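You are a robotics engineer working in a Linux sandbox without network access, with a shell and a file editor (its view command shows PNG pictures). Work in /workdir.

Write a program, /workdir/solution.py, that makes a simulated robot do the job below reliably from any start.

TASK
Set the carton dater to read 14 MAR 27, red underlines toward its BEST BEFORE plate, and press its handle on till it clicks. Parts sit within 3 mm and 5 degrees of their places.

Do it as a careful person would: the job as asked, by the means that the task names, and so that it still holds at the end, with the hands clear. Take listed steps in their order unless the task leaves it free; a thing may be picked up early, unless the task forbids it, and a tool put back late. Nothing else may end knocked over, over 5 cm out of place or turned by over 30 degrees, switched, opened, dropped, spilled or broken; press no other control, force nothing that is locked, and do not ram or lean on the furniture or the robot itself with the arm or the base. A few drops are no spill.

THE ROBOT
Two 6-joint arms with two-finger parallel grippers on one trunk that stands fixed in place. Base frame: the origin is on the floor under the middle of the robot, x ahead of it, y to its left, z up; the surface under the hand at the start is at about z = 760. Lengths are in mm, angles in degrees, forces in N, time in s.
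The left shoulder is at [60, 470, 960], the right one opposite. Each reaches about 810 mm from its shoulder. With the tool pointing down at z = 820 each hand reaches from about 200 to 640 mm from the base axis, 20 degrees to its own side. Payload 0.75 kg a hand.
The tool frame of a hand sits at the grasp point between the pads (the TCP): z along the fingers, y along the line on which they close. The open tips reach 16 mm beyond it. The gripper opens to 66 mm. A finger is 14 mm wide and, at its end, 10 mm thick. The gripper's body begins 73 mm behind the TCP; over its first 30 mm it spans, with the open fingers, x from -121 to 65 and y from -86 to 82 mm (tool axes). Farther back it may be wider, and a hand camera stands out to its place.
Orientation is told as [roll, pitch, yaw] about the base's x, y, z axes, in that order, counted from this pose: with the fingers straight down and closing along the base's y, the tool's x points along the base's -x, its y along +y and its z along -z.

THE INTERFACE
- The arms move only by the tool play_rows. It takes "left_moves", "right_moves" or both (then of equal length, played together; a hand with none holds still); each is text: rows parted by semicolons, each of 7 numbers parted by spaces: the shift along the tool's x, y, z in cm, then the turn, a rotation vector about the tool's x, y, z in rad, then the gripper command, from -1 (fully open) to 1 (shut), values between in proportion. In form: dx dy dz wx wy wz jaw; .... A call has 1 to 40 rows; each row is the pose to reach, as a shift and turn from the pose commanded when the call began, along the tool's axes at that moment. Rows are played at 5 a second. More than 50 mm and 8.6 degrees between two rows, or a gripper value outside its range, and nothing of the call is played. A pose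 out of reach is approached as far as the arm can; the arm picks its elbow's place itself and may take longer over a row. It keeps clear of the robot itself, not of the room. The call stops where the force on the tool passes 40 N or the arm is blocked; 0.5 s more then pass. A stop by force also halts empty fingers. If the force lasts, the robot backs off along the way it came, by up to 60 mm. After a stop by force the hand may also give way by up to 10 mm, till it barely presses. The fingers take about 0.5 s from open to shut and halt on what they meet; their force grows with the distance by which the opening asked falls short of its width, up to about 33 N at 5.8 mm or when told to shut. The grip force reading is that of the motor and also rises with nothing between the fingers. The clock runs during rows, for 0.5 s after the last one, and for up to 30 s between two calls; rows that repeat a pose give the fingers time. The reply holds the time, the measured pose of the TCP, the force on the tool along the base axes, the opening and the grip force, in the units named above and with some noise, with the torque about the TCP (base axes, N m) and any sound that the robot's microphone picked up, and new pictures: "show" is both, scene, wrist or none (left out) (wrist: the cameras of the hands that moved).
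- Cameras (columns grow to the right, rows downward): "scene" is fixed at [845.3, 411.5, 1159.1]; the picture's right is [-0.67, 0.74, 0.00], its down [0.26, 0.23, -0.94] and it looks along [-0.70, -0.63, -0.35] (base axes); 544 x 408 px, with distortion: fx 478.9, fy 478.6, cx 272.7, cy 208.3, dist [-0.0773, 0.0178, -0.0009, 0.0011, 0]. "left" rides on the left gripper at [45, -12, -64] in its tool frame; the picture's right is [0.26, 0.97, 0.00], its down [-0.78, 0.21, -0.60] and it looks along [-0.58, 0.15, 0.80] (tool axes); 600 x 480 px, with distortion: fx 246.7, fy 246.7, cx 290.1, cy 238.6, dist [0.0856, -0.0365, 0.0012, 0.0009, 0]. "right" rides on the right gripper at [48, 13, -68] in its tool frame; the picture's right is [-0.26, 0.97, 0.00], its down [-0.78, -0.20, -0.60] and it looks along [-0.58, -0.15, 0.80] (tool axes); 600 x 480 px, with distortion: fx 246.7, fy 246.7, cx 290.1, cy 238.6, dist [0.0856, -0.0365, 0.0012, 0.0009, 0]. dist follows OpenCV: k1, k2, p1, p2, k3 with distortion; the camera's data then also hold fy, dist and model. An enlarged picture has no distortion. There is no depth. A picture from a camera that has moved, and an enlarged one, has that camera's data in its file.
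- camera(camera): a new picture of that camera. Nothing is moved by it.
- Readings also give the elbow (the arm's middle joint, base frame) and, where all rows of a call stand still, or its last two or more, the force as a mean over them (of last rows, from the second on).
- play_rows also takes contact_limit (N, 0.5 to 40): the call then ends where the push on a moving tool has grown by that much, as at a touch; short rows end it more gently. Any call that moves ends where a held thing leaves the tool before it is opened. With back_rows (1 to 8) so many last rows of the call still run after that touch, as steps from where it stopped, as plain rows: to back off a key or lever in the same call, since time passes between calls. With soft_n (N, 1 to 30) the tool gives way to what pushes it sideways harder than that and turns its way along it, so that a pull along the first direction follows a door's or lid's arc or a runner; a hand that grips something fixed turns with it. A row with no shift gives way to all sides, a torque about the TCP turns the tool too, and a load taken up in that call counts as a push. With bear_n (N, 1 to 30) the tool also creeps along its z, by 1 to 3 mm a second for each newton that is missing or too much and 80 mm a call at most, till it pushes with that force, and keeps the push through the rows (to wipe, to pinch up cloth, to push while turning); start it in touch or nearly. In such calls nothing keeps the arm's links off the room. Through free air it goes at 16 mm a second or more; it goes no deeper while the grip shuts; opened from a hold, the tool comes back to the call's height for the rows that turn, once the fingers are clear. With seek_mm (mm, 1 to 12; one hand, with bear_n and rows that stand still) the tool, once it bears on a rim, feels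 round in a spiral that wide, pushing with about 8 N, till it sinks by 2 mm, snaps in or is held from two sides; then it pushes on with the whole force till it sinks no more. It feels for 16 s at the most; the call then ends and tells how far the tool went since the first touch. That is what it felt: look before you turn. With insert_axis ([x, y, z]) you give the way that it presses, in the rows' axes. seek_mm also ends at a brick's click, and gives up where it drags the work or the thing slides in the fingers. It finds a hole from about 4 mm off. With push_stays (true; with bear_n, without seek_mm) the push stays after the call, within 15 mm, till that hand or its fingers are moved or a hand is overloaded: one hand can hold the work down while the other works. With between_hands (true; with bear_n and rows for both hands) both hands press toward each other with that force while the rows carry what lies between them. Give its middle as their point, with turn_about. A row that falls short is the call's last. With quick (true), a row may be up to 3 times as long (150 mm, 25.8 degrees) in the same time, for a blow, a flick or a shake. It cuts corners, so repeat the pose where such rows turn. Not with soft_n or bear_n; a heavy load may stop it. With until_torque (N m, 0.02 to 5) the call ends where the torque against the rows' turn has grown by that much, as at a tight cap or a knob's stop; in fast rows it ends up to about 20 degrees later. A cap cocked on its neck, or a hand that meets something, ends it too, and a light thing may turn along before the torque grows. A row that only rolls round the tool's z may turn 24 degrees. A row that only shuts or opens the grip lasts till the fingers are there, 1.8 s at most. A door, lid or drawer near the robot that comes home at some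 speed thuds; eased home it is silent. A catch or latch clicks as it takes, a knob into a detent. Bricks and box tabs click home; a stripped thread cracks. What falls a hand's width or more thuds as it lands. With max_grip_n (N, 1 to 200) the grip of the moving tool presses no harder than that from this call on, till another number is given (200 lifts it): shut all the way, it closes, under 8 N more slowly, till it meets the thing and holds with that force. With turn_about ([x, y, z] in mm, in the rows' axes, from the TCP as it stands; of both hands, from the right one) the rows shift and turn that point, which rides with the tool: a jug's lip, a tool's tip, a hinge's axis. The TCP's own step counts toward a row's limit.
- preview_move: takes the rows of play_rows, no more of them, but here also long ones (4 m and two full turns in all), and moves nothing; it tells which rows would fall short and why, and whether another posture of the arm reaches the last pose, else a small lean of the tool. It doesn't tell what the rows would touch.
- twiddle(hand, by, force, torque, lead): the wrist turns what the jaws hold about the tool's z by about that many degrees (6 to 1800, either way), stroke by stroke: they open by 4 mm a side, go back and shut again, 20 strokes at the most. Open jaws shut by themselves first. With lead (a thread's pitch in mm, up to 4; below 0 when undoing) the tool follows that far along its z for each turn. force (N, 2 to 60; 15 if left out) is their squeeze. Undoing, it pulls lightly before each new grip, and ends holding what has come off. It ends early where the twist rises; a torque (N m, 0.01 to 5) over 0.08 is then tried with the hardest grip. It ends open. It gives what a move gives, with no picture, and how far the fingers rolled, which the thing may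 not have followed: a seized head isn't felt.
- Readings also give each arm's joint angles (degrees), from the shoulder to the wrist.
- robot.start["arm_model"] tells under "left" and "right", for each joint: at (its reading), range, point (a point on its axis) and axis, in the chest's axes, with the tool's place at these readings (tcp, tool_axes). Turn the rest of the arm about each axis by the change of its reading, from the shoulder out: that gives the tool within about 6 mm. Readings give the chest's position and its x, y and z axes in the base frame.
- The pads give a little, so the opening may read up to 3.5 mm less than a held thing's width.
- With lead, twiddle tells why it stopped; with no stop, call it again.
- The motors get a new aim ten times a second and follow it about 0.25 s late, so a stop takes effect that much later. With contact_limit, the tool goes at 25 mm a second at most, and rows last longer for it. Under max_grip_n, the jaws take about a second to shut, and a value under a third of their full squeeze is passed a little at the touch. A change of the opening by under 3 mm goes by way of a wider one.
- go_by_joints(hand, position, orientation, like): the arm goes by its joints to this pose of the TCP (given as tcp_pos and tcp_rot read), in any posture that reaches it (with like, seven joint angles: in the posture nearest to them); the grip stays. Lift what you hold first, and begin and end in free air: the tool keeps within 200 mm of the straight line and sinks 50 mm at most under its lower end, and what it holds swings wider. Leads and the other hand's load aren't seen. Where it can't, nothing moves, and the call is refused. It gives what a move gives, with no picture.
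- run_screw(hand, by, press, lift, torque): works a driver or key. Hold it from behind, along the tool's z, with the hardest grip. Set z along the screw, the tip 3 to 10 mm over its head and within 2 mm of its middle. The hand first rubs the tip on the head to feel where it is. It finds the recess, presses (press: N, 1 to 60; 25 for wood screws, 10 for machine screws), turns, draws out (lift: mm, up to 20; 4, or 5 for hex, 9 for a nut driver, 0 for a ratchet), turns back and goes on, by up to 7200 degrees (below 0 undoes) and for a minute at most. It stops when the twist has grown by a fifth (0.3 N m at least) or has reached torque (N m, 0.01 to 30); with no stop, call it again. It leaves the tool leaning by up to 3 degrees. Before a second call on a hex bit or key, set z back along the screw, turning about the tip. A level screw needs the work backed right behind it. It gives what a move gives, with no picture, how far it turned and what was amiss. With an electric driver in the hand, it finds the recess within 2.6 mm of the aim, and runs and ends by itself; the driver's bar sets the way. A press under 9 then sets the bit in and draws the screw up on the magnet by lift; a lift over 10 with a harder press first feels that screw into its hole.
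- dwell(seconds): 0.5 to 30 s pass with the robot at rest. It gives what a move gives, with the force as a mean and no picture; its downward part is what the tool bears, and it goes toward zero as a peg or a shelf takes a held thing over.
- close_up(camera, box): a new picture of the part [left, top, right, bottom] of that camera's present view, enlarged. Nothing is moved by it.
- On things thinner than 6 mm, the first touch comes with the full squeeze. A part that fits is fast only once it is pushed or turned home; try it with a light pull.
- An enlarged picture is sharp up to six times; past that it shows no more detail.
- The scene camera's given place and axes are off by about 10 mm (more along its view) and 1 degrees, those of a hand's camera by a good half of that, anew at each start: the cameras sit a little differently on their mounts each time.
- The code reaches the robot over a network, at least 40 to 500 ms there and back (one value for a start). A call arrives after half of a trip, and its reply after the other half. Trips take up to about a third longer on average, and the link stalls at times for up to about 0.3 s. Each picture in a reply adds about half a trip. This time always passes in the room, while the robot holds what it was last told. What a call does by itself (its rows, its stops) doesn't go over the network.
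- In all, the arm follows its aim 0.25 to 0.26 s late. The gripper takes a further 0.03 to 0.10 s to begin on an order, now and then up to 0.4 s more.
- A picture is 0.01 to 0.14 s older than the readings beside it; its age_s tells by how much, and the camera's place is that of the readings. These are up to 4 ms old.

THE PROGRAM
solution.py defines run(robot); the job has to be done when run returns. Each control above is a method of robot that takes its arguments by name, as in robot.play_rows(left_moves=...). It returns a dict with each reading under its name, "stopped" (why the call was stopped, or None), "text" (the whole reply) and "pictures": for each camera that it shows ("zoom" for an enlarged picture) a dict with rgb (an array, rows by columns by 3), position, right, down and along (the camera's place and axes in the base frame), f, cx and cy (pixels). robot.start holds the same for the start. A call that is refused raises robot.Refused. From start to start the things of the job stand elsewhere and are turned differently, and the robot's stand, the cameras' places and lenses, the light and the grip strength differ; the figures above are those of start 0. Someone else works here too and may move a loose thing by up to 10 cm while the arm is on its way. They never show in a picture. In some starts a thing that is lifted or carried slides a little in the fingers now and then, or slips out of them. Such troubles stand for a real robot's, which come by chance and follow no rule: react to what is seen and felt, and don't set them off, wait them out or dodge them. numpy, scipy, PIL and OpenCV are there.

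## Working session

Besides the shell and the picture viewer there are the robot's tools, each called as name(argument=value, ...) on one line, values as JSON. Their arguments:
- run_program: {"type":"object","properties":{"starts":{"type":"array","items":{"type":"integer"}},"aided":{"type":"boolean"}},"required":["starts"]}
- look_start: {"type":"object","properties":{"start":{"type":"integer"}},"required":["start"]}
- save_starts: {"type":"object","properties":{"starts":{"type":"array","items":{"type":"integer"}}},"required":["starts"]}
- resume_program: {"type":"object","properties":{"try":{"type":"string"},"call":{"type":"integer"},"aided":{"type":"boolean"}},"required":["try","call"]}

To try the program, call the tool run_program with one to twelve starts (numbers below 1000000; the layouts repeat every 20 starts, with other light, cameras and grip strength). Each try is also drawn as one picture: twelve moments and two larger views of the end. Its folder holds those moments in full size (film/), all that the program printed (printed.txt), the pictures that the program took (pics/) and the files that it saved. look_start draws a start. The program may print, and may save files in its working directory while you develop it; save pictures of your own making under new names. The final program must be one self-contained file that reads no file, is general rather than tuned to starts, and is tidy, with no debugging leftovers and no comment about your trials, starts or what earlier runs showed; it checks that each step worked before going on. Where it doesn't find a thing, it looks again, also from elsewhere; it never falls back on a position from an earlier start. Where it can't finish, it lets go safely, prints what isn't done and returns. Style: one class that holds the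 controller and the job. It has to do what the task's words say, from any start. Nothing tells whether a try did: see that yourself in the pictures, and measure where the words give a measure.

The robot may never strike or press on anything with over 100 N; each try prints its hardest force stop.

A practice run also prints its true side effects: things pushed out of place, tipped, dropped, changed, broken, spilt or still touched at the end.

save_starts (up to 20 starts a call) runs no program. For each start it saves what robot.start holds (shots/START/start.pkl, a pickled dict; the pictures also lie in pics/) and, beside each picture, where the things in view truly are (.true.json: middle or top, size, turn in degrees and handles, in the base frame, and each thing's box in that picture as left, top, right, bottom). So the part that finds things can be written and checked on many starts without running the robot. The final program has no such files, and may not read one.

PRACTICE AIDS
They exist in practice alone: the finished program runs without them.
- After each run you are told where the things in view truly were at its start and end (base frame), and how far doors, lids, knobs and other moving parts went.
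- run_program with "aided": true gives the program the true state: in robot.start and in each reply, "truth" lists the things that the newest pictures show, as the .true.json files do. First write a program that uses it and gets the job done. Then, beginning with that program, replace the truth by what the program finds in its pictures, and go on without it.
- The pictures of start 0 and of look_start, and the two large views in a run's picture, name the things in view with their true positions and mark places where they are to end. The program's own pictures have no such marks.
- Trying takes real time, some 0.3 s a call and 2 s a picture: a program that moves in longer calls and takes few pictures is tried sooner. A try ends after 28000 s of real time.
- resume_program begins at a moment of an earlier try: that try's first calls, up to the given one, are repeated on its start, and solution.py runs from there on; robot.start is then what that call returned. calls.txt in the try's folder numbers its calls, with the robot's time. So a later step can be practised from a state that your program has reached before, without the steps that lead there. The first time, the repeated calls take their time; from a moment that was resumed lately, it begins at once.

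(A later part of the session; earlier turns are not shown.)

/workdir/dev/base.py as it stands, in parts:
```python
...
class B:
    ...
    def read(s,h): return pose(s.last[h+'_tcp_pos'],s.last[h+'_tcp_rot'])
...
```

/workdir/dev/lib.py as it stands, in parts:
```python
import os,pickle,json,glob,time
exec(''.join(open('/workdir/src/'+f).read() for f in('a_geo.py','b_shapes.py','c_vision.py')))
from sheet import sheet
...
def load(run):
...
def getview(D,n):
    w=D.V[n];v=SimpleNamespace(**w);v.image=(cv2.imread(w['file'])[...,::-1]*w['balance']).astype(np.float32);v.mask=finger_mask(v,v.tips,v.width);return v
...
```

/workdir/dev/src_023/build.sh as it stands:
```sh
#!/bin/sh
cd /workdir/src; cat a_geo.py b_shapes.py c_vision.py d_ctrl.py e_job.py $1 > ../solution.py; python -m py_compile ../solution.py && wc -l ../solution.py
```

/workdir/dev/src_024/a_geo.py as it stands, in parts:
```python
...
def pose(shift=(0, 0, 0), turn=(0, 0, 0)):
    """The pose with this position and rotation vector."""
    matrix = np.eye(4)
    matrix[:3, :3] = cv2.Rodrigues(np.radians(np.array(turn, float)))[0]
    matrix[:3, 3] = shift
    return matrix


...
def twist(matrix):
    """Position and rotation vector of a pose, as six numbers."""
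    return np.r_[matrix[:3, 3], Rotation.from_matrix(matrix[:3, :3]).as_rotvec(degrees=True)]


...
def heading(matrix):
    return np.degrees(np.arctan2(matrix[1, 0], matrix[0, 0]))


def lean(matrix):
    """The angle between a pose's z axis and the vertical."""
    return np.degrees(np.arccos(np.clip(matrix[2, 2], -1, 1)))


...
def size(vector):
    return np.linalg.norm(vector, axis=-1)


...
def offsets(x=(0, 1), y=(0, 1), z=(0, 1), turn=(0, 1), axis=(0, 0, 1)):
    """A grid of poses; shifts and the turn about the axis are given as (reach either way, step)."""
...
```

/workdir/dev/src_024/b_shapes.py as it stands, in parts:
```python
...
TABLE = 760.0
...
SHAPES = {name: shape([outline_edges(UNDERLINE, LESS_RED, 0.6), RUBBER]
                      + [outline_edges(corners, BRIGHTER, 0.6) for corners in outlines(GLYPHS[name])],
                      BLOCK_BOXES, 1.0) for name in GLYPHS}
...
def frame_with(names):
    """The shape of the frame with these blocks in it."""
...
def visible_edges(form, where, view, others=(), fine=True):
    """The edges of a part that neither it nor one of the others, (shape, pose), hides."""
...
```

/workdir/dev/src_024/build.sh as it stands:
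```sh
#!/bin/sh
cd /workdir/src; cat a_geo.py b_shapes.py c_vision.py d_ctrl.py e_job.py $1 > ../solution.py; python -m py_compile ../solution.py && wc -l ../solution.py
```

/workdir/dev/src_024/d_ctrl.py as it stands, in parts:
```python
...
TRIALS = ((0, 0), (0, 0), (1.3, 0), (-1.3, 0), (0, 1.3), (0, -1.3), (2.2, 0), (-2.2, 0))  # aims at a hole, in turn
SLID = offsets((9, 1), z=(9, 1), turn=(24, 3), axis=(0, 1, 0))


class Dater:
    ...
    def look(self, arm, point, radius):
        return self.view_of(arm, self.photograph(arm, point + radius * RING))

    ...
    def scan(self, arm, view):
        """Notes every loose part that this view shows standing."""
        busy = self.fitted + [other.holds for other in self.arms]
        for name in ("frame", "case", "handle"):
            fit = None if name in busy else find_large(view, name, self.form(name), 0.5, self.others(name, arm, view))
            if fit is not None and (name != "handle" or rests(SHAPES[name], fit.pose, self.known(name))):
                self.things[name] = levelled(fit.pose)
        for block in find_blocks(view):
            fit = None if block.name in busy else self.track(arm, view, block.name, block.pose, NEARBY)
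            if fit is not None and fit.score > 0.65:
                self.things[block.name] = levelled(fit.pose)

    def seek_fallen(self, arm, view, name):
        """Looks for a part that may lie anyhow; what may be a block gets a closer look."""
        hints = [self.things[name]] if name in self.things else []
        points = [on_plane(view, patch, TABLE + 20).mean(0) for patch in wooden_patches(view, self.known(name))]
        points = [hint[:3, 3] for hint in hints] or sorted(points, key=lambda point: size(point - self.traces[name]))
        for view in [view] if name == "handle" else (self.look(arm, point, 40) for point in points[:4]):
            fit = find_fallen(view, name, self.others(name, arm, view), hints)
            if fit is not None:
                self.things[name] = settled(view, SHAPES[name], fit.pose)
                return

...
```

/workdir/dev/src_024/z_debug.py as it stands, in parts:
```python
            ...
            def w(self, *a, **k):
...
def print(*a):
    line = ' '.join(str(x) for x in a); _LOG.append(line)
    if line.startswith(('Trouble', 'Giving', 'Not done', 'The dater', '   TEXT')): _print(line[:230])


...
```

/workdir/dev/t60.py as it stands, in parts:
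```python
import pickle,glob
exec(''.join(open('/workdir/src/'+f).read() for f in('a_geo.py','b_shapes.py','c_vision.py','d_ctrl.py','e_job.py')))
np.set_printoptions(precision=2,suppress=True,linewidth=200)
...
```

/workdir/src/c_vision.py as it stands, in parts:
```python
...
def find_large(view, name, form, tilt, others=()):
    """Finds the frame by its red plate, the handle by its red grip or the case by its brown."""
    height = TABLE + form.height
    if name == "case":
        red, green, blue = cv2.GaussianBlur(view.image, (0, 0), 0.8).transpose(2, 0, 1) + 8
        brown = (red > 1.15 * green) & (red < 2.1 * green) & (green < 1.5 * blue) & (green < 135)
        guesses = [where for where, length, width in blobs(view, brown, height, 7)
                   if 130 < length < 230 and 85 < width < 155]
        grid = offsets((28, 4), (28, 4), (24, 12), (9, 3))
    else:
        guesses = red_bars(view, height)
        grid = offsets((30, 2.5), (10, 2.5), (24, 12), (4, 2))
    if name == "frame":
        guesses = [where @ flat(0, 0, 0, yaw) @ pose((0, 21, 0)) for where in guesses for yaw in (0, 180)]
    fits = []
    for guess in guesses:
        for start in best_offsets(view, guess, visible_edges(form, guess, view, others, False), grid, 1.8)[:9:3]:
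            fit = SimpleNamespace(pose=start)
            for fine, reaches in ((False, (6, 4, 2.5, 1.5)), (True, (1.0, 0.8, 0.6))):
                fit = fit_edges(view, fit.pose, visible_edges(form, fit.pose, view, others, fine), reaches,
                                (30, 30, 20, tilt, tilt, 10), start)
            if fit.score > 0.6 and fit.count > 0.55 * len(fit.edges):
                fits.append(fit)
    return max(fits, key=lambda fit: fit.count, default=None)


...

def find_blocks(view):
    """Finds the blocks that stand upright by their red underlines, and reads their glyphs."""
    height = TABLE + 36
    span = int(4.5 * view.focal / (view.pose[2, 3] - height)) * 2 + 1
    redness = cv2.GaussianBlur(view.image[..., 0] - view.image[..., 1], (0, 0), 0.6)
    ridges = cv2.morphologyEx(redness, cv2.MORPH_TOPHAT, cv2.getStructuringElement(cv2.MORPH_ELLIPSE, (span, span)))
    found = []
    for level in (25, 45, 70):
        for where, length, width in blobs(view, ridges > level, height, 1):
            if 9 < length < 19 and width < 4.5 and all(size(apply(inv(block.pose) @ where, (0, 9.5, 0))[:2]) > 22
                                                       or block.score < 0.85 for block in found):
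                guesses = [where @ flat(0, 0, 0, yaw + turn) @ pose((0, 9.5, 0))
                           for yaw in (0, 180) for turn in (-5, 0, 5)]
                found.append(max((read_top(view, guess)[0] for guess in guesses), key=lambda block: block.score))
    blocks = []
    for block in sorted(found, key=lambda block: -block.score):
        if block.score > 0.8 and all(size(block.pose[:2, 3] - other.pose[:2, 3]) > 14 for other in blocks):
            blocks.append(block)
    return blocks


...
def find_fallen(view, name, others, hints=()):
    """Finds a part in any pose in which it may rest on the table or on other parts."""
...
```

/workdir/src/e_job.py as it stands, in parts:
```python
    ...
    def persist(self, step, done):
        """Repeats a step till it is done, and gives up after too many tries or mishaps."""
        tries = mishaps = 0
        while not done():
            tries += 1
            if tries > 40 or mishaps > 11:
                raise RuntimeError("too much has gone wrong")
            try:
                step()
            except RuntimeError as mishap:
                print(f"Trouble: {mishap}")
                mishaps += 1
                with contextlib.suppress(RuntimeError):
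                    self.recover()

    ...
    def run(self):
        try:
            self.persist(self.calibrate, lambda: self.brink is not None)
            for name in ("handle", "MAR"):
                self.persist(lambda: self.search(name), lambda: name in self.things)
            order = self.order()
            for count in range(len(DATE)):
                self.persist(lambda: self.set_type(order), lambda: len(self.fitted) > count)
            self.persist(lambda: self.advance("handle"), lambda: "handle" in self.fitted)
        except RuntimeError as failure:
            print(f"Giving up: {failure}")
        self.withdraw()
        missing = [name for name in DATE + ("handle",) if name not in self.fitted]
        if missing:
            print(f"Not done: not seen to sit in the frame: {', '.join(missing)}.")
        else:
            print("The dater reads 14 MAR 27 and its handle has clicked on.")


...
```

```bash
cd /workdir/src; python - <<'E'
def sub(f,a,b):
    s=open(f).read(); assert s.count(a)==1,(f,a,s.count(a)); open(f,'w').write(s.replace(a,b))
sub('c_vision.py','''def find_blocks(view):
    """Finds the blocks that stand upright by their red underlines, and reads their glyphs."""
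    height = TABLE + 36
''','''def find_blocks(view, height):
    """Finds the blocks that stand upright, about this high, by their red underlines, and reads their glyphs."""
''')
sub('d_ctrl.py','for block in find_blocks(view):','for block in find_blocks(view, TABLE + 36):')
sub('d_ctrl.py','''        """Looks for a part that may lie anyhow; what may be a block gets a closer look."""
        hints = [self.things[name]] if name in self.things else []
''','''        """Looks for a part that may lie anyhow or stand on another; what may be a block gets a closer look."""
        hints = [self.things[name]] if name in self.things else [
            block.pose for height in (50, 65) for block in find_blocks(view, TABLE + height) if block.name == name]
''')
E
cd ../dev; cat > t61.py <<'E'
from lib import *
for run,name,ns,zs in (('025_start18','MAR',(73,76,78,80),(74,77,81)),('025_start4','2',(91,92,94,96),(93,))):
    D=load(run)
    for n in ns+zs:
        v=getview(D,n)
        fitted=['1','4','MAR'] if name=='2' else ['7']
        others=[(frame_with(fitted) if k=='frame' else SHAPES[k],w) for k,w in v.things.items() if k!=name]
        t=time.time()
        H=[b for h in (36,50,65) for b in find_blocks(v,TABLE+h) if b.name==name]
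        print(run,n,[(round(b.score,2),b.pose[:3,3]) for b in H],round(time.time()-t,1))
        if n in zs:
            f=find_fallen(v,name,others,[b.pose for b in H]);print('    ',f and (f.score,f.count,twist(f.pose),lean(f.pose)))
E
python t61.py
```

```text
025_start18 73 [(0.89, array([349.77, 152.58, 825.  ]))] 0.8
025_start18 76 [(0.92, array([350.13, 153.35, 825.  ]))] 0.9
025_start18 78 [(0.95, array([348.73, 151.84, 825.  ]))] 0.9
025_start18 80 [(0.94, array([350.19, 152.65, 825.  ]))] 0.8
025_start18 74 [(0.93, array([349.87, 152.54, 825.  ]))] 0.5
     (np.float64(0.9428571428571428), np.int64(297), array([349.35, 153.07, 828.02,   0.31,   0.29, -64.96]), np.float64(0.4013707537905826))
025_start18 77 [(0.96, array([350.08, 153.63, 825.  ]))] 0.8
     (np.float64(0.9899665551839465), np.int64(296), array([349.35, 153.15, 827.77,   0.25,  -0.34, -64.94]), np.float64(0.4034597017150293))
025_start18 81 [(0.96, array([350.33, 152.62, 825.  ]))] 0.6
     (np.float64(0.9525316455696202), np.int64(301), array([349.4 , 153.06, 828.31,   0.21,   0.29, -64.95]), np.float64(0.33724326617620104))
025_start4 91 [(0.92, array([364.45, -15.12, 810.  ])), (0.98, array([361.31, -21.65, 825.  ]))] 0.3
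025_start4 92 [(0.91, array([359.64, -16.13, 810.  ])), (0.96, array([361.77, -22.59, 825.  ]))] 0.2
025_start4 94 [(0.9, array([365.96, -19.87, 810.  ])), (0.97, array([361.07, -21.33, 825.  ]))] 0.3
025_start4 96 [] 0.2
025_start4 93 [(0.89, array([359.44, -15.75, 810.  ])), (0.99, array([361.53, -22.27, 825.  ]))] 0.7
     (np.float64(0.9533333333333334), np.int64(286), array([ 361.38,  -21.98,  824.1 ,    0.11,   -0.88, -104.13]), np.float64(0.7679962239261838))
```

```bash
cd /workdir/dev; python - <<'E'
from lib import *
D=load('025_start4')
last=None
for v in D.views[-32:]:
    s={k:(tuple(np.round(w[:3,3]).astype(int).tolist()),round(heading(w))) for k,w in v['things'].items() if k in('frame','handle','case') or w[1,3]<50}
    if s!=last: print(v['n'],s)
    last=s
E
tail -42 ../runs/025_start4/log.txt | cut -c1-170 | head -24
```

```text
84 {'case': ((387, 154, 753), 110), 'frame': ((349, -49, 778), -109), 'handle': ((408, -316, 829), 30)}
86 {'case': ((387, 154, 753), 110), 'frame': ((349, -49, 778), -109), 'handle': ((408, -316, 829), 30), 'MAR': ((355, -51, 793), -109)}
88 {'case': ((387, 154, 753), 110), 'frame': ((350, -50, 778), -109), 'handle': ((408, -316, 829), 30)}
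92 {'case': ((387, 154, 753), 110), 'frame': ((349, -51, 778), -109), 'handle': ((408, -316, 829), 30)}
93 {'case': ((387, 154, 753), 110), 'frame': ((349, -51, 777), -109), 'handle': ((408, -316, 829), 30)}
95 {'case': ((387, 154, 753), 110), 'frame': ((349, -51, 778), -109), 'handle': ((408, -316, 829), 30)}
97 {'case': ((387, 154, 753), 110), 'frame': ((350, -50, 778), -109), 'handle': ((408, -316, 829), 30)}
98 {'case': ((387, 154, 753), 110), 'frame': ((350, -51, 777), -109), 'handle': ((408, -316, 829), 30)}
100 {'case': ((387, 154, 753), 110), 'frame': ((349, -51, 777), -109), 'handle': ((408, -316, 829), 30)}
102 {'case': ((387, 154, 753), 110), 'frame': ((349, -51, 777), -109), 'handle': ((410, -315, 828), 30)}
103 {'case': ((381, 157, 774), 110), 'frame': ((350, -51, 776), -109), 'handle': ((410, -315, 828), 30)}
104 {'case': ((381, 157, 774), 110), 'frame': ((350, -51, 776), -109), 'handle': ((408, -316, 826), 30)}
105 {'case': ((380, 157, 774), 110), 'frame': ((350, -51, 776), -109), 'handle': ((408, -316, 826), 30)}
107 {'case': ((380, 157, 774), 110), 'frame': ((403, -336, 723), -150), 'handle': ((408, -316, 826), 30)}
108 {'case': ((380, 157, 773), 110), 'frame': ((403, -336, 723), -150), 'handle': ((408, -316, 826), 30)}
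109 {'case': ((380, 157, 773), 110), 'frame': ((418, -308, 778), -150), 'handle': ((408, -316, 828), 30)}
1022.8 >> seek_fallen ['right', '.', '2']
   mv 1025.7 l 7 d [-59.84   7.35  15.78] err [1.27 0.31 0.19] dq [ 0.09 -0.1   0.04  0.1  -0.35  0.01] 
1025.7 >> seek_fallen ['left', '.', '2']
   mv 1030.6 r 17 d [150.54 -15.38  -0.12] err [ 0.19 -0.33  0.27] dq [ 0.04  0.08 -0.15 -0.15  0.14  0.07] 
1030.6 >> seek_fallen ['right', '.', '2']
   mv 1035.5 l 17 d [158.38  11.02  -0.  ] err [-1.22  1.   -0.37] dq [ 0.18 -0.16  0.28 -0.13 -0.    0.23] 
1035.5 >> seek_fallen ['left', '.', '2']
   mv 1041.1 l 20 d [-166.58   91.96    0.37] err [1.58 0.29 0.65] dq [ 0.15  0.06 -0.18 -0.12 -0.19  0.26] 
1041.1 >> seek_fallen ['left', '.', '2']
   mv 1043.9 l 7 d [118.57   0.2   -0.65] err [-1.35 -0.44 -0.93] dq [-0.02  0.06  0.12 -0.06  0.21 -0.16] 
1043.9 >> seek_fallen ['left', '.', '2']
Trouble: skipping 2
Trouble: neither hand reaches the place of part 7
1043.9 >> recover []
Trouble: neither hand reaches the place of part 7
1043.9 >> recover []
Trouble: neither hand reaches the place of part 7
1043.9 >> recover []
Trouble: neither hand reaches the place of part 7
1043.9 >> recover []
Trouble: neither hand reaches the place of part 7
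1043.9 >> recover []
Trouble: neither hand reaches the place of part 7
1043.9 >> recover []
```

```bash
cd /workdir/dev; cat > t62.py <<'E'
from lib import *
import sys,re
from multiprocessing import Pool
cv2.setNumThreads(1)
def job(run):
    D=load(run);out=[]
    log=open(D.dir+'/log.txt').read().split('\n')
    # clock spans of searches
    ev=[(float(l.split()[0]),l.split()[2]) for l in log if re.match(r'^[\d.]+ >> ',l) and l.split()[2]!='seek_fallen']
    for n,w in D.V.items():
        before=[e for e in ev if e[0]<w['clock']-.01]
        if not before or before[-1][1]!='search': continue
        if w['focal']>700 or 'frame' not in w['things']: continue
        v=getview(D,n)
        ins=[l for l in log if l.startswith('   error')]
        fitted=[]
        t=0
        for l in log:
            m=re.match(r'^([\d.]+) >> ',l)
            if m: t=float(m.group(1))
            if t>w['clock']: break
            m=re.match(r'^  pic \d+ track (\S+)',l)
            if m and m.group(1)!='frame': nm=m.group(1)
            if l.startswith('   error') and nm not in fitted: fitted.append(nm)
        form=lambda k: frame_with(fitted) if k=='frame' else SHAPES[k]
        for name in ('frame','case','handle'):
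            others=[(form(k),p) for k,p in v.things.items() if k!=name]
            f=find_large(v,name,form(name),0.5,others)
            if f is not None:
                allv=len(visible_edges(form(name),f.pose,v))
                d=size(f.pose[:2,3]-v.things[name][:2,3]) if name in v.things else -1
                out.append((run,n,name,round(f.score,2),int(f.count),len(f.edges),allv,round(f.count/allv,2),round(f.pose[2,3]-TABLE-SHAPES[name].height,1),round(lean(f.pose),1),round(d,1)))
    return out
if __name__=='__main__':
    runs=[os.path.basename(d) for p in sys.argv[1:] for d in sorted(glob.glob('/workdir/runs/'+p+'*'))]
    R=sum(Pool(2).map(job,runs,1),[]);pickle.dump(R,open('t62.pkl','wb'))
    for name in ('frame','case','handle'):
        L=[r for r in R if r[2]==name];A=np.array([r[3:] for r in L],float)
        print(name,len(L));print(np.percentile(A,[0,5,25,50,95,100],axis=0))
        for r in L:
            if abs(r[8])>6 or r[10]>6 or r[7]<.5: print('   ',*r)
E
time OMP_NUM_THREADS=1 python t62.py 024 025_start4 025_start18 025_start7
```

```text
frame 40
[[  0.66  22.    22.   475.     0.04 -56.6    0.     0.2 ]
 [  0.81  38.3   47.5  502.4    0.07  -5.24   0.     0.3 ]
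 [  1.   459.   525.   525.     0.84  -0.93   0.1    0.5 ]
 [  1.   559.5  593.   593.     1.    -0.25   0.2    0.85]
 [  1.   675.   675.   675.     1.     0.3    0.4  190.4 ]
 [  1.   675.   675.   675.     1.     0.5    0.5  289.9 ]]
    024_start80 9 frame 1.0 675 675 675 1.0 -1.5 0.3 7.0
    025_start4 106 frame 0.81 39 48 525 0.07 -55.5 0.0 289.9
    025_start4 108 frame 0.73 22 22 491 0.04 -0.1 0.0 32.5
    025_start18 152 frame 0.66 25 38 538 0.05 -56.6 0.1 190.3
    025_start18 159 frame 1.0 575 575 575 1.0 0.2 0.1 185.2
    025_start18 177 frame 1.0 575 575 575 1.0 0.1 0.1 192.3
case 38
[[  0.89  91.   144.   192.     0.46 -21.     0.     0.  ]
 [  0.91 110.85 181.75 192.     0.56  -0.84   0.     0.1 ]
 [  0.99 136.   192.   192.     0.7    0.     0.     0.2 ]
 [  1.   174.   192.   192.     0.91   0.15   0.1    0.3 ]
 [  1.   200.   200.   200.     1.     0.5    0.21   5.1 ]
 [  1.   200.   200.   200.     1.04   0.6    0.3    7.8 ]]
    025_start4 33 case 0.9 91 144 200 0.46 -21.0 0.0 7.4
    025_start4 102 case 0.99 173 192 200 0.86 -0.3 0.1 7.8
handle 34
[[  0.69  21.    27.   377.     0.05 -61.6    0.    -1.  ]
 [  0.7   89.45 151.2  378.     0.21 -45.46   0.    -1.  ]
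 [  0.85 273.75 382.25 388.25   0.66  -1.12   0.2   -1.  ]
 [  0.88 336.5  404.   409.5    0.85   0.     0.3    0.35]
 [  0.97 411.85 474.05 474.05   0.91   1.4    0.93 176.75]
 [  0.99 432.   499.   499.     0.99   1.7    1.1  274.3 ]]
    024_start80 10 handle 0.69 29 42 377 0.08 -49.1 0.0 178.7
    025_start4 26 handle 0.71 149 211 423 0.35 -61.6 0.2 274.3
    025_start18 101 handle 0.7 21 27 433 0.05 -11.5 0.0 175.7
    025_start7 27 handle 0.7 122 210 437 0.28 -43.5 0.1 173.9
real	1m20.714s
user	2m18.254s
sys	0m9.884s
```

```bash
cd /workdir/src; python - <<'E'
def sub(f,a,b,n=1):
    s=open(f).read(); assert s.count(a)==n,(f,a,s.count(a)); open(f,'w').write(s.replace(a,b))
sub('c_vision.py',"if fit.score > 0.6 and fit.count > 0.55 * len(fit.edges):","if fit.score > 0.6 and fit.count > 0.5 * len(visible_edges(form, fit.pose, view)):")
sub('e_job.py',"except RuntimeError as mishap:","except MISHAPS as mishap:")
sub('e_job.py',"contextlib.suppress(RuntimeError)","contextlib.suppress(*MISHAPS)",2)
sub('e_job.py',"except RuntimeError as failure:","except MISHAPS as failure:")
sub('d_ctrl.py',"""SLID = offsets((9, 1), z=(9, 1), turn=(24, 3), axis=(0, 1, 0))
""","""SLID = offsets((9, 1), z=(9, 1), turn=(24, 3), axis=(0, 1, 0))
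MISHAPS = (RuntimeError, ValueError, cv2.error)  # a step has failed, or a picture was of no use
""")
E
cd ../dev; time OMP_NUM_THREADS=1 python t62.py 024 025_start4 025_start18 025_start7
```

```text
frame 37
[[  0.89 388.   475.   475.     0.57  -2.6    0.     0.2 ]
 [  0.96 402.8  506.2  506.2    0.64  -2.18   0.08   0.3 ]
 [  1.   493.   525.   525.     0.9   -0.8    0.1    0.5 ]
 [  1.   563.   617.   617.     1.    -0.2    0.2    0.7 ]
 [  1.   675.   675.   675.     1.     0.3    0.42  42.64]
 [  1.   675.   675.   675.     1.     0.5    0.5  192.3 ]]
    024_start80 9 frame 1.0 675 675 675 1.0 -1.5 0.3 7.0
    025_start18 159 frame 1.0 575 575 575 1.0 0.2 0.1 185.2
    025_start18 177 frame 1.0 575 575 575 1.0 0.1 0.1 192.3
case 39
[[  0.89 103.   169.   192.     0.52  -1.1    0.     0.  ]
 [  0.94 109.7  189.4  192.     0.56  -0.53   0.     0.1 ]
 [  0.99 132.5  192.   192.     0.69   0.     0.     0.2 ]
 [  1.   173.   192.   192.     0.9    0.2    0.1    0.3 ]
 [  1.   200.   200.   200.     1.     0.51   0.21   3.71]
 [  1.   200.   200.   200.     1.04   3.3    0.3    7.8 ]]
    025_start4 102 case 0.99 173 192 200 0.86 -0.3 0.1 7.8
handle 33
[[  0.75 232.   378.   378.     0.53  -3.     0.    -1.  ]
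 [  0.83 236.6  378.6  378.6    0.53  -2.2    0.06  -1.  ]
 [  0.86 288.   389.   389.     0.67  -0.5    0.2   -1.  ]
 [  0.88 340.   413.   413.     0.85   0.1    0.3    0.1 ]
 [  0.97 413.4  474.2  474.2    0.91   1.4    0.94   1.14]
 [  0.99 432.   499.   499.     0.99   1.7    1.1    2.  ]]
real	1m10.747s
user	2m2.681s
sys	0m8.610s
```

```bash
cd /workdir; grep -B8 -A4 "did not get where" runs/025_start18/log.txt | cut -c1-200; src/build.sh "z_debug.py t_slip.py"
```

```text
  pic 112 track 4 score 1.00 n 267 moved [-0.5   0.05  0.    1.35  0.28  0.14] at [341.23 107.29 824.97] -106.7 lean 1.0
963.9 >> put_down ['left']
963.9 >> choose_spot ['left']
   mv 970.5 l 11 d [-1.86 -3.56 51.97] err [-1.23  0.55 -4.99] dq [-0.14  0.61  0.02  0.13  0.01 -0.07] 
Trouble: injected slip of 4 at [324.81  77.72 866.53]
971.3 >> recover []
972.8 >> search ['4']
   mv 975.9 l 8 d [ -4.76  26.25 108.9 ] err [21.75 39.54 -9.61] dq [ 5.68 -1.7   4.38 -0.04 -1.46  5.74] 
Trouble: the left arm did not get where it should
975.9 >> recover []
976.9 >> search ['4']
   mv 979.0 l 4 d [-21.24 -40.11  -0.39] err [ 3.75 -0.86  3.88] dq [ 0.16  0.   -0.76  0.3   0.11 -0.13] 
  pic 113 track 3 score 1.00 n 270 moved [-0.17  0.14  0.88  0.   -0.   -0.15] at [281.12 123.91 796.88] -106.0 lean 0.0
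1701 ../solution.py
```

run_program(starts=[4,7,18,13,2,19])

```text
start 4: the program ran to its end; ended at 2139 s after 987 calls; force stops 0; side effects: none; picture: runs/026_start4/film.png
truly, at the start (base frame, mm): dater frame middle [348.0, -55.0, 774.0], turned -110.0 degrees; digit seven block middle [333.0, 201.0, 781.0], turned -71.0 degrees; digit one block middle [360.0, 121.0, 781.0], turned -71.0 degrees; march block middle [392.0, 221.0, 781.0], turned -71.0 degrees; digit two block middle [405.0, 181.0, 781.0], turned -71.0 degrees; digit four block middle [433.0, 102.0, 781.0], turned -71.0 degrees; dater handle middle [404.0, -321.0, 794.0], turned 30.0 degrees; may block middle [347.0, 161.0, 781.0], turned -71.0 degrees; digit three block middle [374.0, 82.0, 781.0], turned -71.0 degrees; digit nine block middle [419.0, 141.0, 781.0], turned -71.0 degrees; type case middle [383.0, 151.0, 767.0], turned -71.0 degrees; teacup middle [570.0, 150.0, 791.0], turned 60.0 degrees; sealed nutmeg pouch middle [575.0, -135.0, 767.0]; teacup middle [580.0, 30.0, 791.0], turned -70.0 degrees; waybill sticker middle [575.0, -320.0, 761.0], turned -94.0 degrees; label backing card middle [575.0, -320.0, 760.0], turned -94.0 degrees
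truly, at the end (base frame, mm): dater frame middle [348.0, -55.0, 774.0], turned -110.0 degrees; digit seven block middle [339.0, -99.0, 777.0], turned -110.0 degrees; digit one block middle [368.0, -16.0, 777.0], turned -110.0 degrees; march block middle [354.0, -57.0, 777.0], turned -110.0 degrees; digit two block middle [347.0, -78.0, 777.0], turned -110.0 degrees; digit four block middle [361.0, -37.0, 777.0], turned -111.0 degrees; dater handle middle [354.0, -57.0, 812.0], turned -110.0 degrees; may block middle [345.0, 161.0, 781.0], turned -72.0 degrees; type case middle [382.0, 150.0, 767.0], turned -72.0 degrees; digit nine block middle [417.0, 140.0, 781.0], turned -72.0 degrees; thank-you card middle [560.0, 290.0, 761.0], turned -95.0 degrees; waybill sticker middle [575.0, -320.0, 761.0], turned -94.0 degrees; label backing card middle [575.0, -320.0, 760.0], turned -94.0 degrees; open mango pouch middle [610.0, 465.0, 768.0]; digit three block middle [371.0, 81.0, 781.0], turned -72.0 degrees; teacup middle [570.0, 150.0, 791.0], turned 60.0 degrees
Trouble: injected slip of 1 at [400.87  39.77 790.41]
Trouble: injected slip of 4 at [405.62  58.57 838.59]
Trouble: part 4 is not where it was expected
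Trouble: injected slip of MAR at [381.57 180.61 837.36]
Trouble: part MAR cannot be taken where it is
Trouble: part MAR cannot be taken where it is
Trouble: injected slip of 2 at [360.95 -13.64 833.5 ]
Trouble: the fingers did not get down beside part 2
Trouble: injected slip of 7 at [367.49 267.95 791.29]
Trouble: injected slip of handle at [ 415.05 -243.19  822.71]
   TEXT 1925.4 ['stopped in row 19 (right hand): the held thing left the tool; the commanded pose is now the measured one'] None 'stopped in row 19 (right hand): the held thing left the tool; the commanded pose is now the measured
Trouble: the right arm was stopped in row 19 (right hand): the held thing left the tool; the commanded pose is now the measured one
   TEXT 2121.8 ['heard: snap'] 'snap' None
The dater reads 14 MAR 27 and its handle has clicked on.

start 7: the program ran to its end; ended at 2708 s after 1027 calls; force stops 0; side effects: none; picture: runs/026_start7/film.png
truly, at the start (base frame, mm): dater frame middle [404.0, -82.0, 774.0], turned -102.0 degrees; digit seven block middle [338.0, 279.0, 781.0], turned -81.0 degrees; digit one block middle [351.0, 196.0, 781.0], turned -81.0 degrees; march block middle [399.0, 288.0, 781.0], turned -81.0 degrees; digit two block middle [406.0, 246.0, 781.0], turned -81.0 degrees; digit four block middle [418.0, 163.0, 781.0], turned -81.0 degrees; dater handle middle [365.0, -258.0, 794.0], turned -119.0 degrees; digit three block middle [357.0, 154.0, 781.0], turned -81.0 degrees; digit nine block middle [412.0, 205.0, 781.0], turned -81.0 degrees; may block middle [344.0, 237.0, 781.0], turned -81.0 degrees; type case middle [378.0, 221.0, 767.0], turned -81.0 degrees; teacup middle [620.0, 200.0, 791.0], turned 60.0 degrees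; teacup middle [630.0, 80.0, 791.0], turned -70.0 degrees; sealed nutmeg pouch middle [625.0, -85.0, 767.0]; waybill sticker middle [625.0, -270.0, 761.0], turned -94.0 degrees; label backing card middle [625.0, -270.0, 760.0], turned -94.0 degrees
truly, at the end (base frame, mm): dater frame middle [405.0, -80.0, 774.0], turned -103.0 degrees; digit seven block middle [401.0, -124.0, 777.0], turned -103.0 degrees; digit one block middle [420.0, -38.0, 777.0], turned -102.0 degrees; march block middle [411.0, -81.0, 777.0], turned -103.0 degrees; digit two block middle [406.0, -102.0, 777.0], turned -103.0 degrees; digit four block middle [416.0, -59.0, 777.0], turned -103.0 degrees; dater handle middle [410.0, -81.0, 812.0], turned -103.0 degrees; may block middle [344.0, 238.0, 781.0], turned -85.0 degrees; type case middle [378.0, 221.0, 767.0], turned -82.0 degrees; digit nine block middle [412.0, 205.0, 781.0], turned -82.0 degrees; digit three block middle [356.0, 154.0, 781.0], turned -82.0 degrees; thank-you card middle [610.0, 340.0, 761.0], turned -95.0 degrees; waybill sticker middle [625.0, -270.0, 761.0], turned -94.0 degrees; label backing card middle [625.0, -270.0, 760.0], turned -94.0 degrees; teacup middle [620.0, 200.0, 791.0], turned 60.0 degrees; open mango pouch middle [660.0, 515.0, 768.0]
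Trouble: injected slip of 1 at [431.88  65.4  792.57]
Trouble: injected slip of 4 at [380.53 101.48 835.29]
Trouble: injected slip of MAR at [382.63 224.4  832.98]
Trouble: part MAR cannot be taken where it is
Trouble: part MAR cannot be taken where it is
Trouble: injected slip of 2 at [355.06  96.94 833.68]
Trouble: part 2 has slid too far for this place
Trouble: injected slip of 7 at [363.66  64.19 790.21]
Trouble: injected slip of handle at [ 341.02 -264.98  821.96]
   TEXT 2685.2 ['heard: snap'] 'snap' None
The dater reads 14 MAR 27 and its handle has clicked on.

start 18: the program ran to its end; ended at 1126 s after 409 calls; force stops 0; side effects: type is still touched; picture: runs/026_start18/film.png
truly, at the start (base frame, mm): dater frame middle [375.0, -170.0, 774.0], turned 73.0 degrees; digit seven block middle [323.0, 243.0, 781.0], turned -107.0 degrees; digit one block middle [299.0, 163.0, 781.0], turned -107.0 degrees; march block middle [382.0, 226.0, 781.0], turned -107.0 degrees; digit two block middle [371.0, 185.0, 781.0], turned -107.0 degrees; digit four block middle [347.0, 105.0, 781.0], turned -107.0 degrees; dater handle middle [404.0, 0.0, 794.0], turned -176.0 degrees; digit nine block middle [359.0, 145.0, 781.0], turned -107.0 degrees; digit three block middle [287.0, 122.0, 781.0], turned -107.0 degrees; may block middle [311.0, 203.0, 781.0], turned -107.0 degrees; type case middle [335.0, 174.0, 767.0], turned -107.0 degrees; sealed nutmeg pouch middle [575.0, -135.0, 767.0]; teacup middle [570.0, 150.0, 791.0], turned 60.0 degrees; teacup middle [580.0, 30.0, 791.0], turned -70.0 degrees; thank-you card middle [560.0, 290.0, 761.0], turned -95.0 degrees; waybill sticker middle [575.0, -320.0, 761.0], turned -94.0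 degrees
truly, at the end (base frame, mm): dater frame middle [375.0, -169.0, 774.0], turned 73.0 degrees; digit seven block middle [351.0, 223.0, 786.0], turned 176.0 degrees; digit one block middle [376.0, 346.0, 825.0], turned 162.0 degrees; march block middle [390.0, 222.0, 781.0], turned -109.0 degrees; digit two block middle [375.0, -147.0, 777.0], turned 73.0 degrees; digit four block middle [363.0, -188.0, 777.0], turned 73.0 degrees; dater handle middle [410.0, -3.0, 794.0], turned -176.0 degrees; may block middle [319.0, 205.0, 781.0], turned -110.0 degrees; type case middle [343.0, 177.0, 767.0], turned -108.0 degrees; thank-you card middle [560.0, 290.0, 761.0], turned -95.0 degrees; digit nine block middle [365.0, 147.0, 781.0], turned -109.0 degrees; digit three block middle [292.0, 126.0, 781.0], turned -109.0 degrees; open mango pouch middle [610.0, 465.0, 768.0]; teacup middle [570.0, 150.0, 791.0], turned 60.0 degrees; waybill sticker middle [575.0, -320.0, 761.0], turned -94.0 degrees; label backing card middle [575.0, -320.0, 760.0], turned -94.0 degrees
truly, parts that move: kettle switch turns from 0 (shut) to 14 (open) degrees: 0 at the start, 0 to 0 on the way, 0 at the end
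Trouble: injected slip of 7 at [352.67 234.6  789.37]
Trouble: part 7 cannot be taken where it is
Trouble: part 7 cannot be taken where it is
Trouble: injected slip of 2 at [328.58 109.41 865.03]
Trouble: part MAR is not where it was expected
Trouble: part MAR cannot be taken where it is
Trouble: injected slip of 4 at [345.05  29.77 872.17]
Trouble: part 4 is not where it was expected
Trouble: injected slip of 1 at [332.85 224.09 790.53]
Trouble: there is no free place for part 1
Trouble: there is no free place for part 1
Trouble: there is no free place for part 1
Trouble: there is no free place for part 1
Trouble: there is no free place for part 1
Trouble: there is no free place for part 1
Trouble: there is no free place for part 1
Trouble: there is no free place for part 1
Trouble: there is no free place for part 1
Trouble: there is no free place for part 1
Trouble: there is no free place for part 1
Giving up: too much has gone wrong
Not done: not seen to sit in the frame: 1, MAR, 7, handle.

start 13: the program ran to its end; ended at 2102 s after 914 calls; force stops 0; side effects: stamp handle is still touched; picture: runs/026_start13/film.png
truly, at the start (base frame, mm): dater frame middle [448.0, -108.0, 774.0], turned 159.0 degrees; digit seven block middle [378.0, 197.0, 781.0], turned -85.0 degrees; digit one block middle [385.0, 113.0, 781.0], turned -85.0 degrees; march block middle [418.0, 209.0, 789.0], turned 2.0 degrees; digit two block middle [443.0, 160.0, 781.0], turned -85.0 degrees; digit four block middle [450.0, 76.0, 781.0], turned -85.0 degrees; dater handle middle [452.0, -330.0, 794.0], turned -36.0 degrees; digit three block middle [388.0, 71.0, 781.0], turned -85.0 degrees; may block middle [381.0, 155.0, 781.0], turned -85.0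 degrees; digit nine block middle [446.0, 118.0, 781.0], turned -85.0 degrees; type case middle [414.0, 137.0, 767.0], turned -85.0 degrees; sealed nutmeg pouch middle [625.0, -185.0, 767.0]; teacup middle [620.0, 100.0, 791.0], turned 60.0 degrees; teacup middle [630.0, -20.0, 791.0], turned -70.0 degrees; thank-you card middle [610.0, 240.0, 761.0], turned -95.0 degrees; waybill sticker middle [625.0, -370.0, 761.0], turned -94.0 degrees
truly, at the end (base frame, mm): dater frame middle [447.0, -107.0, 774.0], turned 159.0 degrees; digit seven block middle [404.0, -97.0, 777.0], turned 158.0 degrees; digit one block middle [486.0, -129.0, 777.0], turned 159.0 degrees; march block middle [445.0, -113.0, 777.0], turned 159.0 degrees; digit two block middle [425.0, -105.0, 777.0], turned 158.0 degrees; digit four block middle [466.0, -121.0, 777.0], turned 159.0 degrees; dater handle middle [414.0, -242.0, 828.0], turned 89.0 degrees; sealed nutmeg pouch middle [625.0, -185.0, 767.0]; digit three block middle [385.0, 73.0, 781.0], turned -84.0 degrees; teacup middle [630.0, -20.0, 791.0], turned -70.0 degrees; waybill sticker middle [625.0, -370.0, 761.0], turned -94.0 degrees; label backing card middle [625.0, -370.0, 760.0], turned -94.0 degrees; may block middle [377.0, 157.0, 781.0], turned -82.0 degrees; digit nine block middle [445.0, 121.0, 781.0], turned -85.0 degrees; type case middle [411.0, 139.0, 767.0], turned -85.0 degrees; teacup middle [620.0, 100.0, 791.0], turned 60.0 degrees
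Trouble: injected slip of 7 at [365.29   1.37 790.82]
Trouble: injected slip of 2 at [397.93  73.86 865.34]
Trouble: injected slip of MAR at [390.26 107.08 831.62]
Trouble: injected slip of 4 at [418.32  52.33 834.57]
Trouble: part frame is not where it was expected
Trouble: injected slip of 1 at [330.95 -17.25 788.59]
Trouble: injected slip of handle at [ 422.64 -272.96  821.54]
Trouble: the place on the table is taken
Trouble: part handle has slid too far for this place
Trouble: the place on the table is taken
Trouble: the place on the table is taken
Trouble: the place on the table is taken
Trouble: part handle has slid too far for this place
Trouble: the place on the table is taken
Trouble: the place on the table is taken
Trouble: the place on the table is taken
Trouble: there is no free place for part handle
Trouble: there is no free place for part handle
Giving up: too much has gone wrong
Not done: not seen to sit in the frame: handle.

start 2: the program ran to its end; ended at 1972 s after 848 calls; force stops 0; side effects: none; picture: runs/026_start2/film.png
truly, at the start (base frame, mm): dater frame middle [457.0, -97.0, 774.0], turned -141.0 degrees; digit seven block middle [389.0, 251.0, 781.0], turned -77.0 degrees; digit one block middle [408.0, 170.0, 781.0], turned -77.0 degrees; march block middle [449.0, 266.0, 781.0], turned -77.0 degrees; digit two block middle [459.0, 225.0, 781.0], turned -77.0 degrees; digit four block middle [478.0, 143.0, 781.0], turned -77.0 degrees; dater handle middle [425.0, -224.0, 794.0], turned 166.0 degrees; digit three block middle [418.0, 129.0, 781.0], turned -77.0 degrees; may block middle [398.0, 211.0, 781.0], turned -77.0 degrees; digit nine block middle [468.0, 184.0, 781.0], turned -77.0 degrees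; type case middle [433.0, 197.0, 767.0], turned -77.0 degrees; sealed nutmeg pouch middle [625.0, -85.0, 767.0]; waybill sticker middle [625.0, -270.0, 761.0], turned -94.0 degrees; label backing card middle [625.0, -270.0, 760.0], turned -94.0 degrees
truly, at the end (base frame, mm): dater frame middle [456.0, -98.0, 774.0], turned -141.0 degrees; digit seven block middle [426.0, -131.0, 777.0], turned -141.0 degrees; digit one block middle [494.0, -75.0, 777.0], turned -141.0 degrees; march block middle [459.0, -103.0, 777.0], turned -141.0 degrees; digit two block middle [442.0, -117.0, 777.0], turned -141.0 degrees; digit four block middle [477.0, -89.0, 777.0], turned -141.0 degrees; dater handle middle [460.0, -103.0, 812.0], turned 39.0 degrees; may block middle [398.0, 211.0, 781.0], turned -76.0 degrees; type case middle [433.0, 198.0, 767.0], turned -76.0 degrees; digit nine block middle [468.0, 184.0, 781.0], turned -73.0 degrees; digit three block middle [418.0, 130.0, 781.0], turned -76.0 degrees; thank-you card middle [610.0, 340.0, 761.0], turned -95.0 degrees; waybill sticker middle [625.0, -270.0, 761.0], turned -94.0 degrees; label backing card middle [625.0, -270.0, 760.0], turned -94.0 degrees; teacup middle [620.0, 200.0, 791.0], turned 60.0 degrees; open mango pouch middle [660.0, 515.0, 768.0]
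truly, parts that move: kettle switch turns from 0 (shut) to 14 (open) degrees: 0 at the start, 0 to 0 on the way, 0 at the end
Trouble: injected slip of 1 at [333.94  -1.48 788.21]
Trouble: part 1 is not where it was expected
Trouble: part 1 has slid too far for this place
Trouble: injected slip of 4 at [445.76 106.7  833.33]
Trouble: injected slip of MAR at [374.97  41.15 832.56]
Trouble: injected slip of 2 at [416.45 124.11 833.56]
   TEXT 1039.6 ['stopped in row 23 (left hand): the held thing left the tool; the commanded pose is now the measured one'] None 'stopped in row 23 (left hand): the held thing left the tool; the commanded pose is now the measured o
Trouble: the left arm was stopped in row 23 (left hand): the held thing left the tool; the commanded pose is now the measured one
Trouble: injected slip of 7 at [368.8    7.26 790.39]
Trouble: part 7 has slid too far for this place
   TEXT 1475.5 ['stopped in row 1 (left hand): the held thing left the tool; the commanded pose is now the measured one'] None 'stopped in row 1 (left hand): the held thing left the tool; the commanded pose is now the measured one
Trouble: the left arm was stopped in row 1 (left hand): the held thing left the tool; the commanded pose is now the measured one
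Trouble: injected slip of handle at [ 396.78 -272.59  821.97]
Trouble: part handle has slid too far for this place
   TEXT 1959.5 ['heard: snap'] 'snap' None
The dater reads 14 MAR 27 and its handle has clicked on.

start 19: the program ran to its end; ended at 1989 s after 774 calls; force stops 0; side effects: none; picture: runs/026_start19/film.png
truly, at the start (base frame, mm): dater frame middle [382.0, 8.0, 774.0], turned 137.0 degrees; digit seven block middle [339.0, 319.0, 781.0], turned -103.0 degrees; digit one block middle [320.0, 237.0, 781.0], turned -103.0 degrees; march block middle [399.0, 305.0, 781.0], turned -103.0 degrees; digit two block middle [389.0, 264.0, 781.0], turned -103.0 degrees; digit four block middle [370.0, 182.0, 781.0], turned -103.0 degrees; dater handle middle [295.0, -178.0, 794.0], turned 65.0 degrees; digit nine block middle [380.0, 223.0, 781.0], turned -103.0 degrees; may block middle [329.0, 278.0, 781.0], turned -103.0 degrees; type case middle [354.0, 251.0, 767.0], turned -103.0 degrees; digit three block middle [310.0, 196.0, 781.0], turned -103.0 degrees; teacup middle [570.0, 250.0, 791.0], turned 60.0 degrees; teacup middle [580.0, 130.0, 791.0], turned -70.0 degrees; thank-you card middle [560.0, 390.0, 761.0], turned -95.0 degrees; sealed nutmeg pouch middle [575.0, -35.0, 767.0]; waybill sticker middle [575.0, -220.0, 761.0], turned -94.0 degrees
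truly, at the end (base frame, mm): dater frame middle [382.0, 7.0, 774.0], turned 137.0 degrees; digit seven block middle [339.0, 319.0, 781.0], turned -103.0 degrees; digit one block middle [383.0, 68.0, 775.0], turned 63.0 degrees; march block middle [378.0, 2.0, 777.0], turned 137.0 degrees; digit two block middle [273.0, -30.0, 770.0], turned -120.0 degrees; digit four block middle [394.0, -13.0, 777.0], turned 137.0 degrees; dater handle middle [295.0, -178.0, 794.0], turned 65.0 degrees; may block middle [329.0, 278.0, 781.0], turned -103.0 degrees; type case middle [354.0, 251.0, 767.0], turned -103.0 degrees; digit nine block middle [381.0, 224.0, 781.0], turned -105.0 degrees; digit three block middle [310.0, 196.0, 781.0], turned -103.0 degrees; thank-you card middle [560.0, 390.0, 761.0], turned -95.0 degrees; teacup middle [570.0, 250.0, 791.0], turned 60.0 degrees; waybill sticker middle [575.0, -220.0, 761.0], turned -94.0 degrees; label backing card middle [575.0, -220.0, 760.0], turned -94.0 degrees; open mango pouch middle [610.0, 565.0, 768.0]
Trouble: injected slip of 1 at [428.23  87.31 791.4 ]
Trouble: part 1 cannot be taken where it is
Trouble: the fingers did not get down beside part 1
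Trouble: injected slip of 4 at [382.76  54.57 833.53]
Trouble: injected slip of MAR at [389.07 191.18 832.39]
Trouble: injected slip of 2 at [364.92  51.86 831.62]
Trouble: part 2 has slid too far for this place
Giving up: too much has gone wrong
Not done: not seen to sit in the frame: 1, 2, 7, handle.
```

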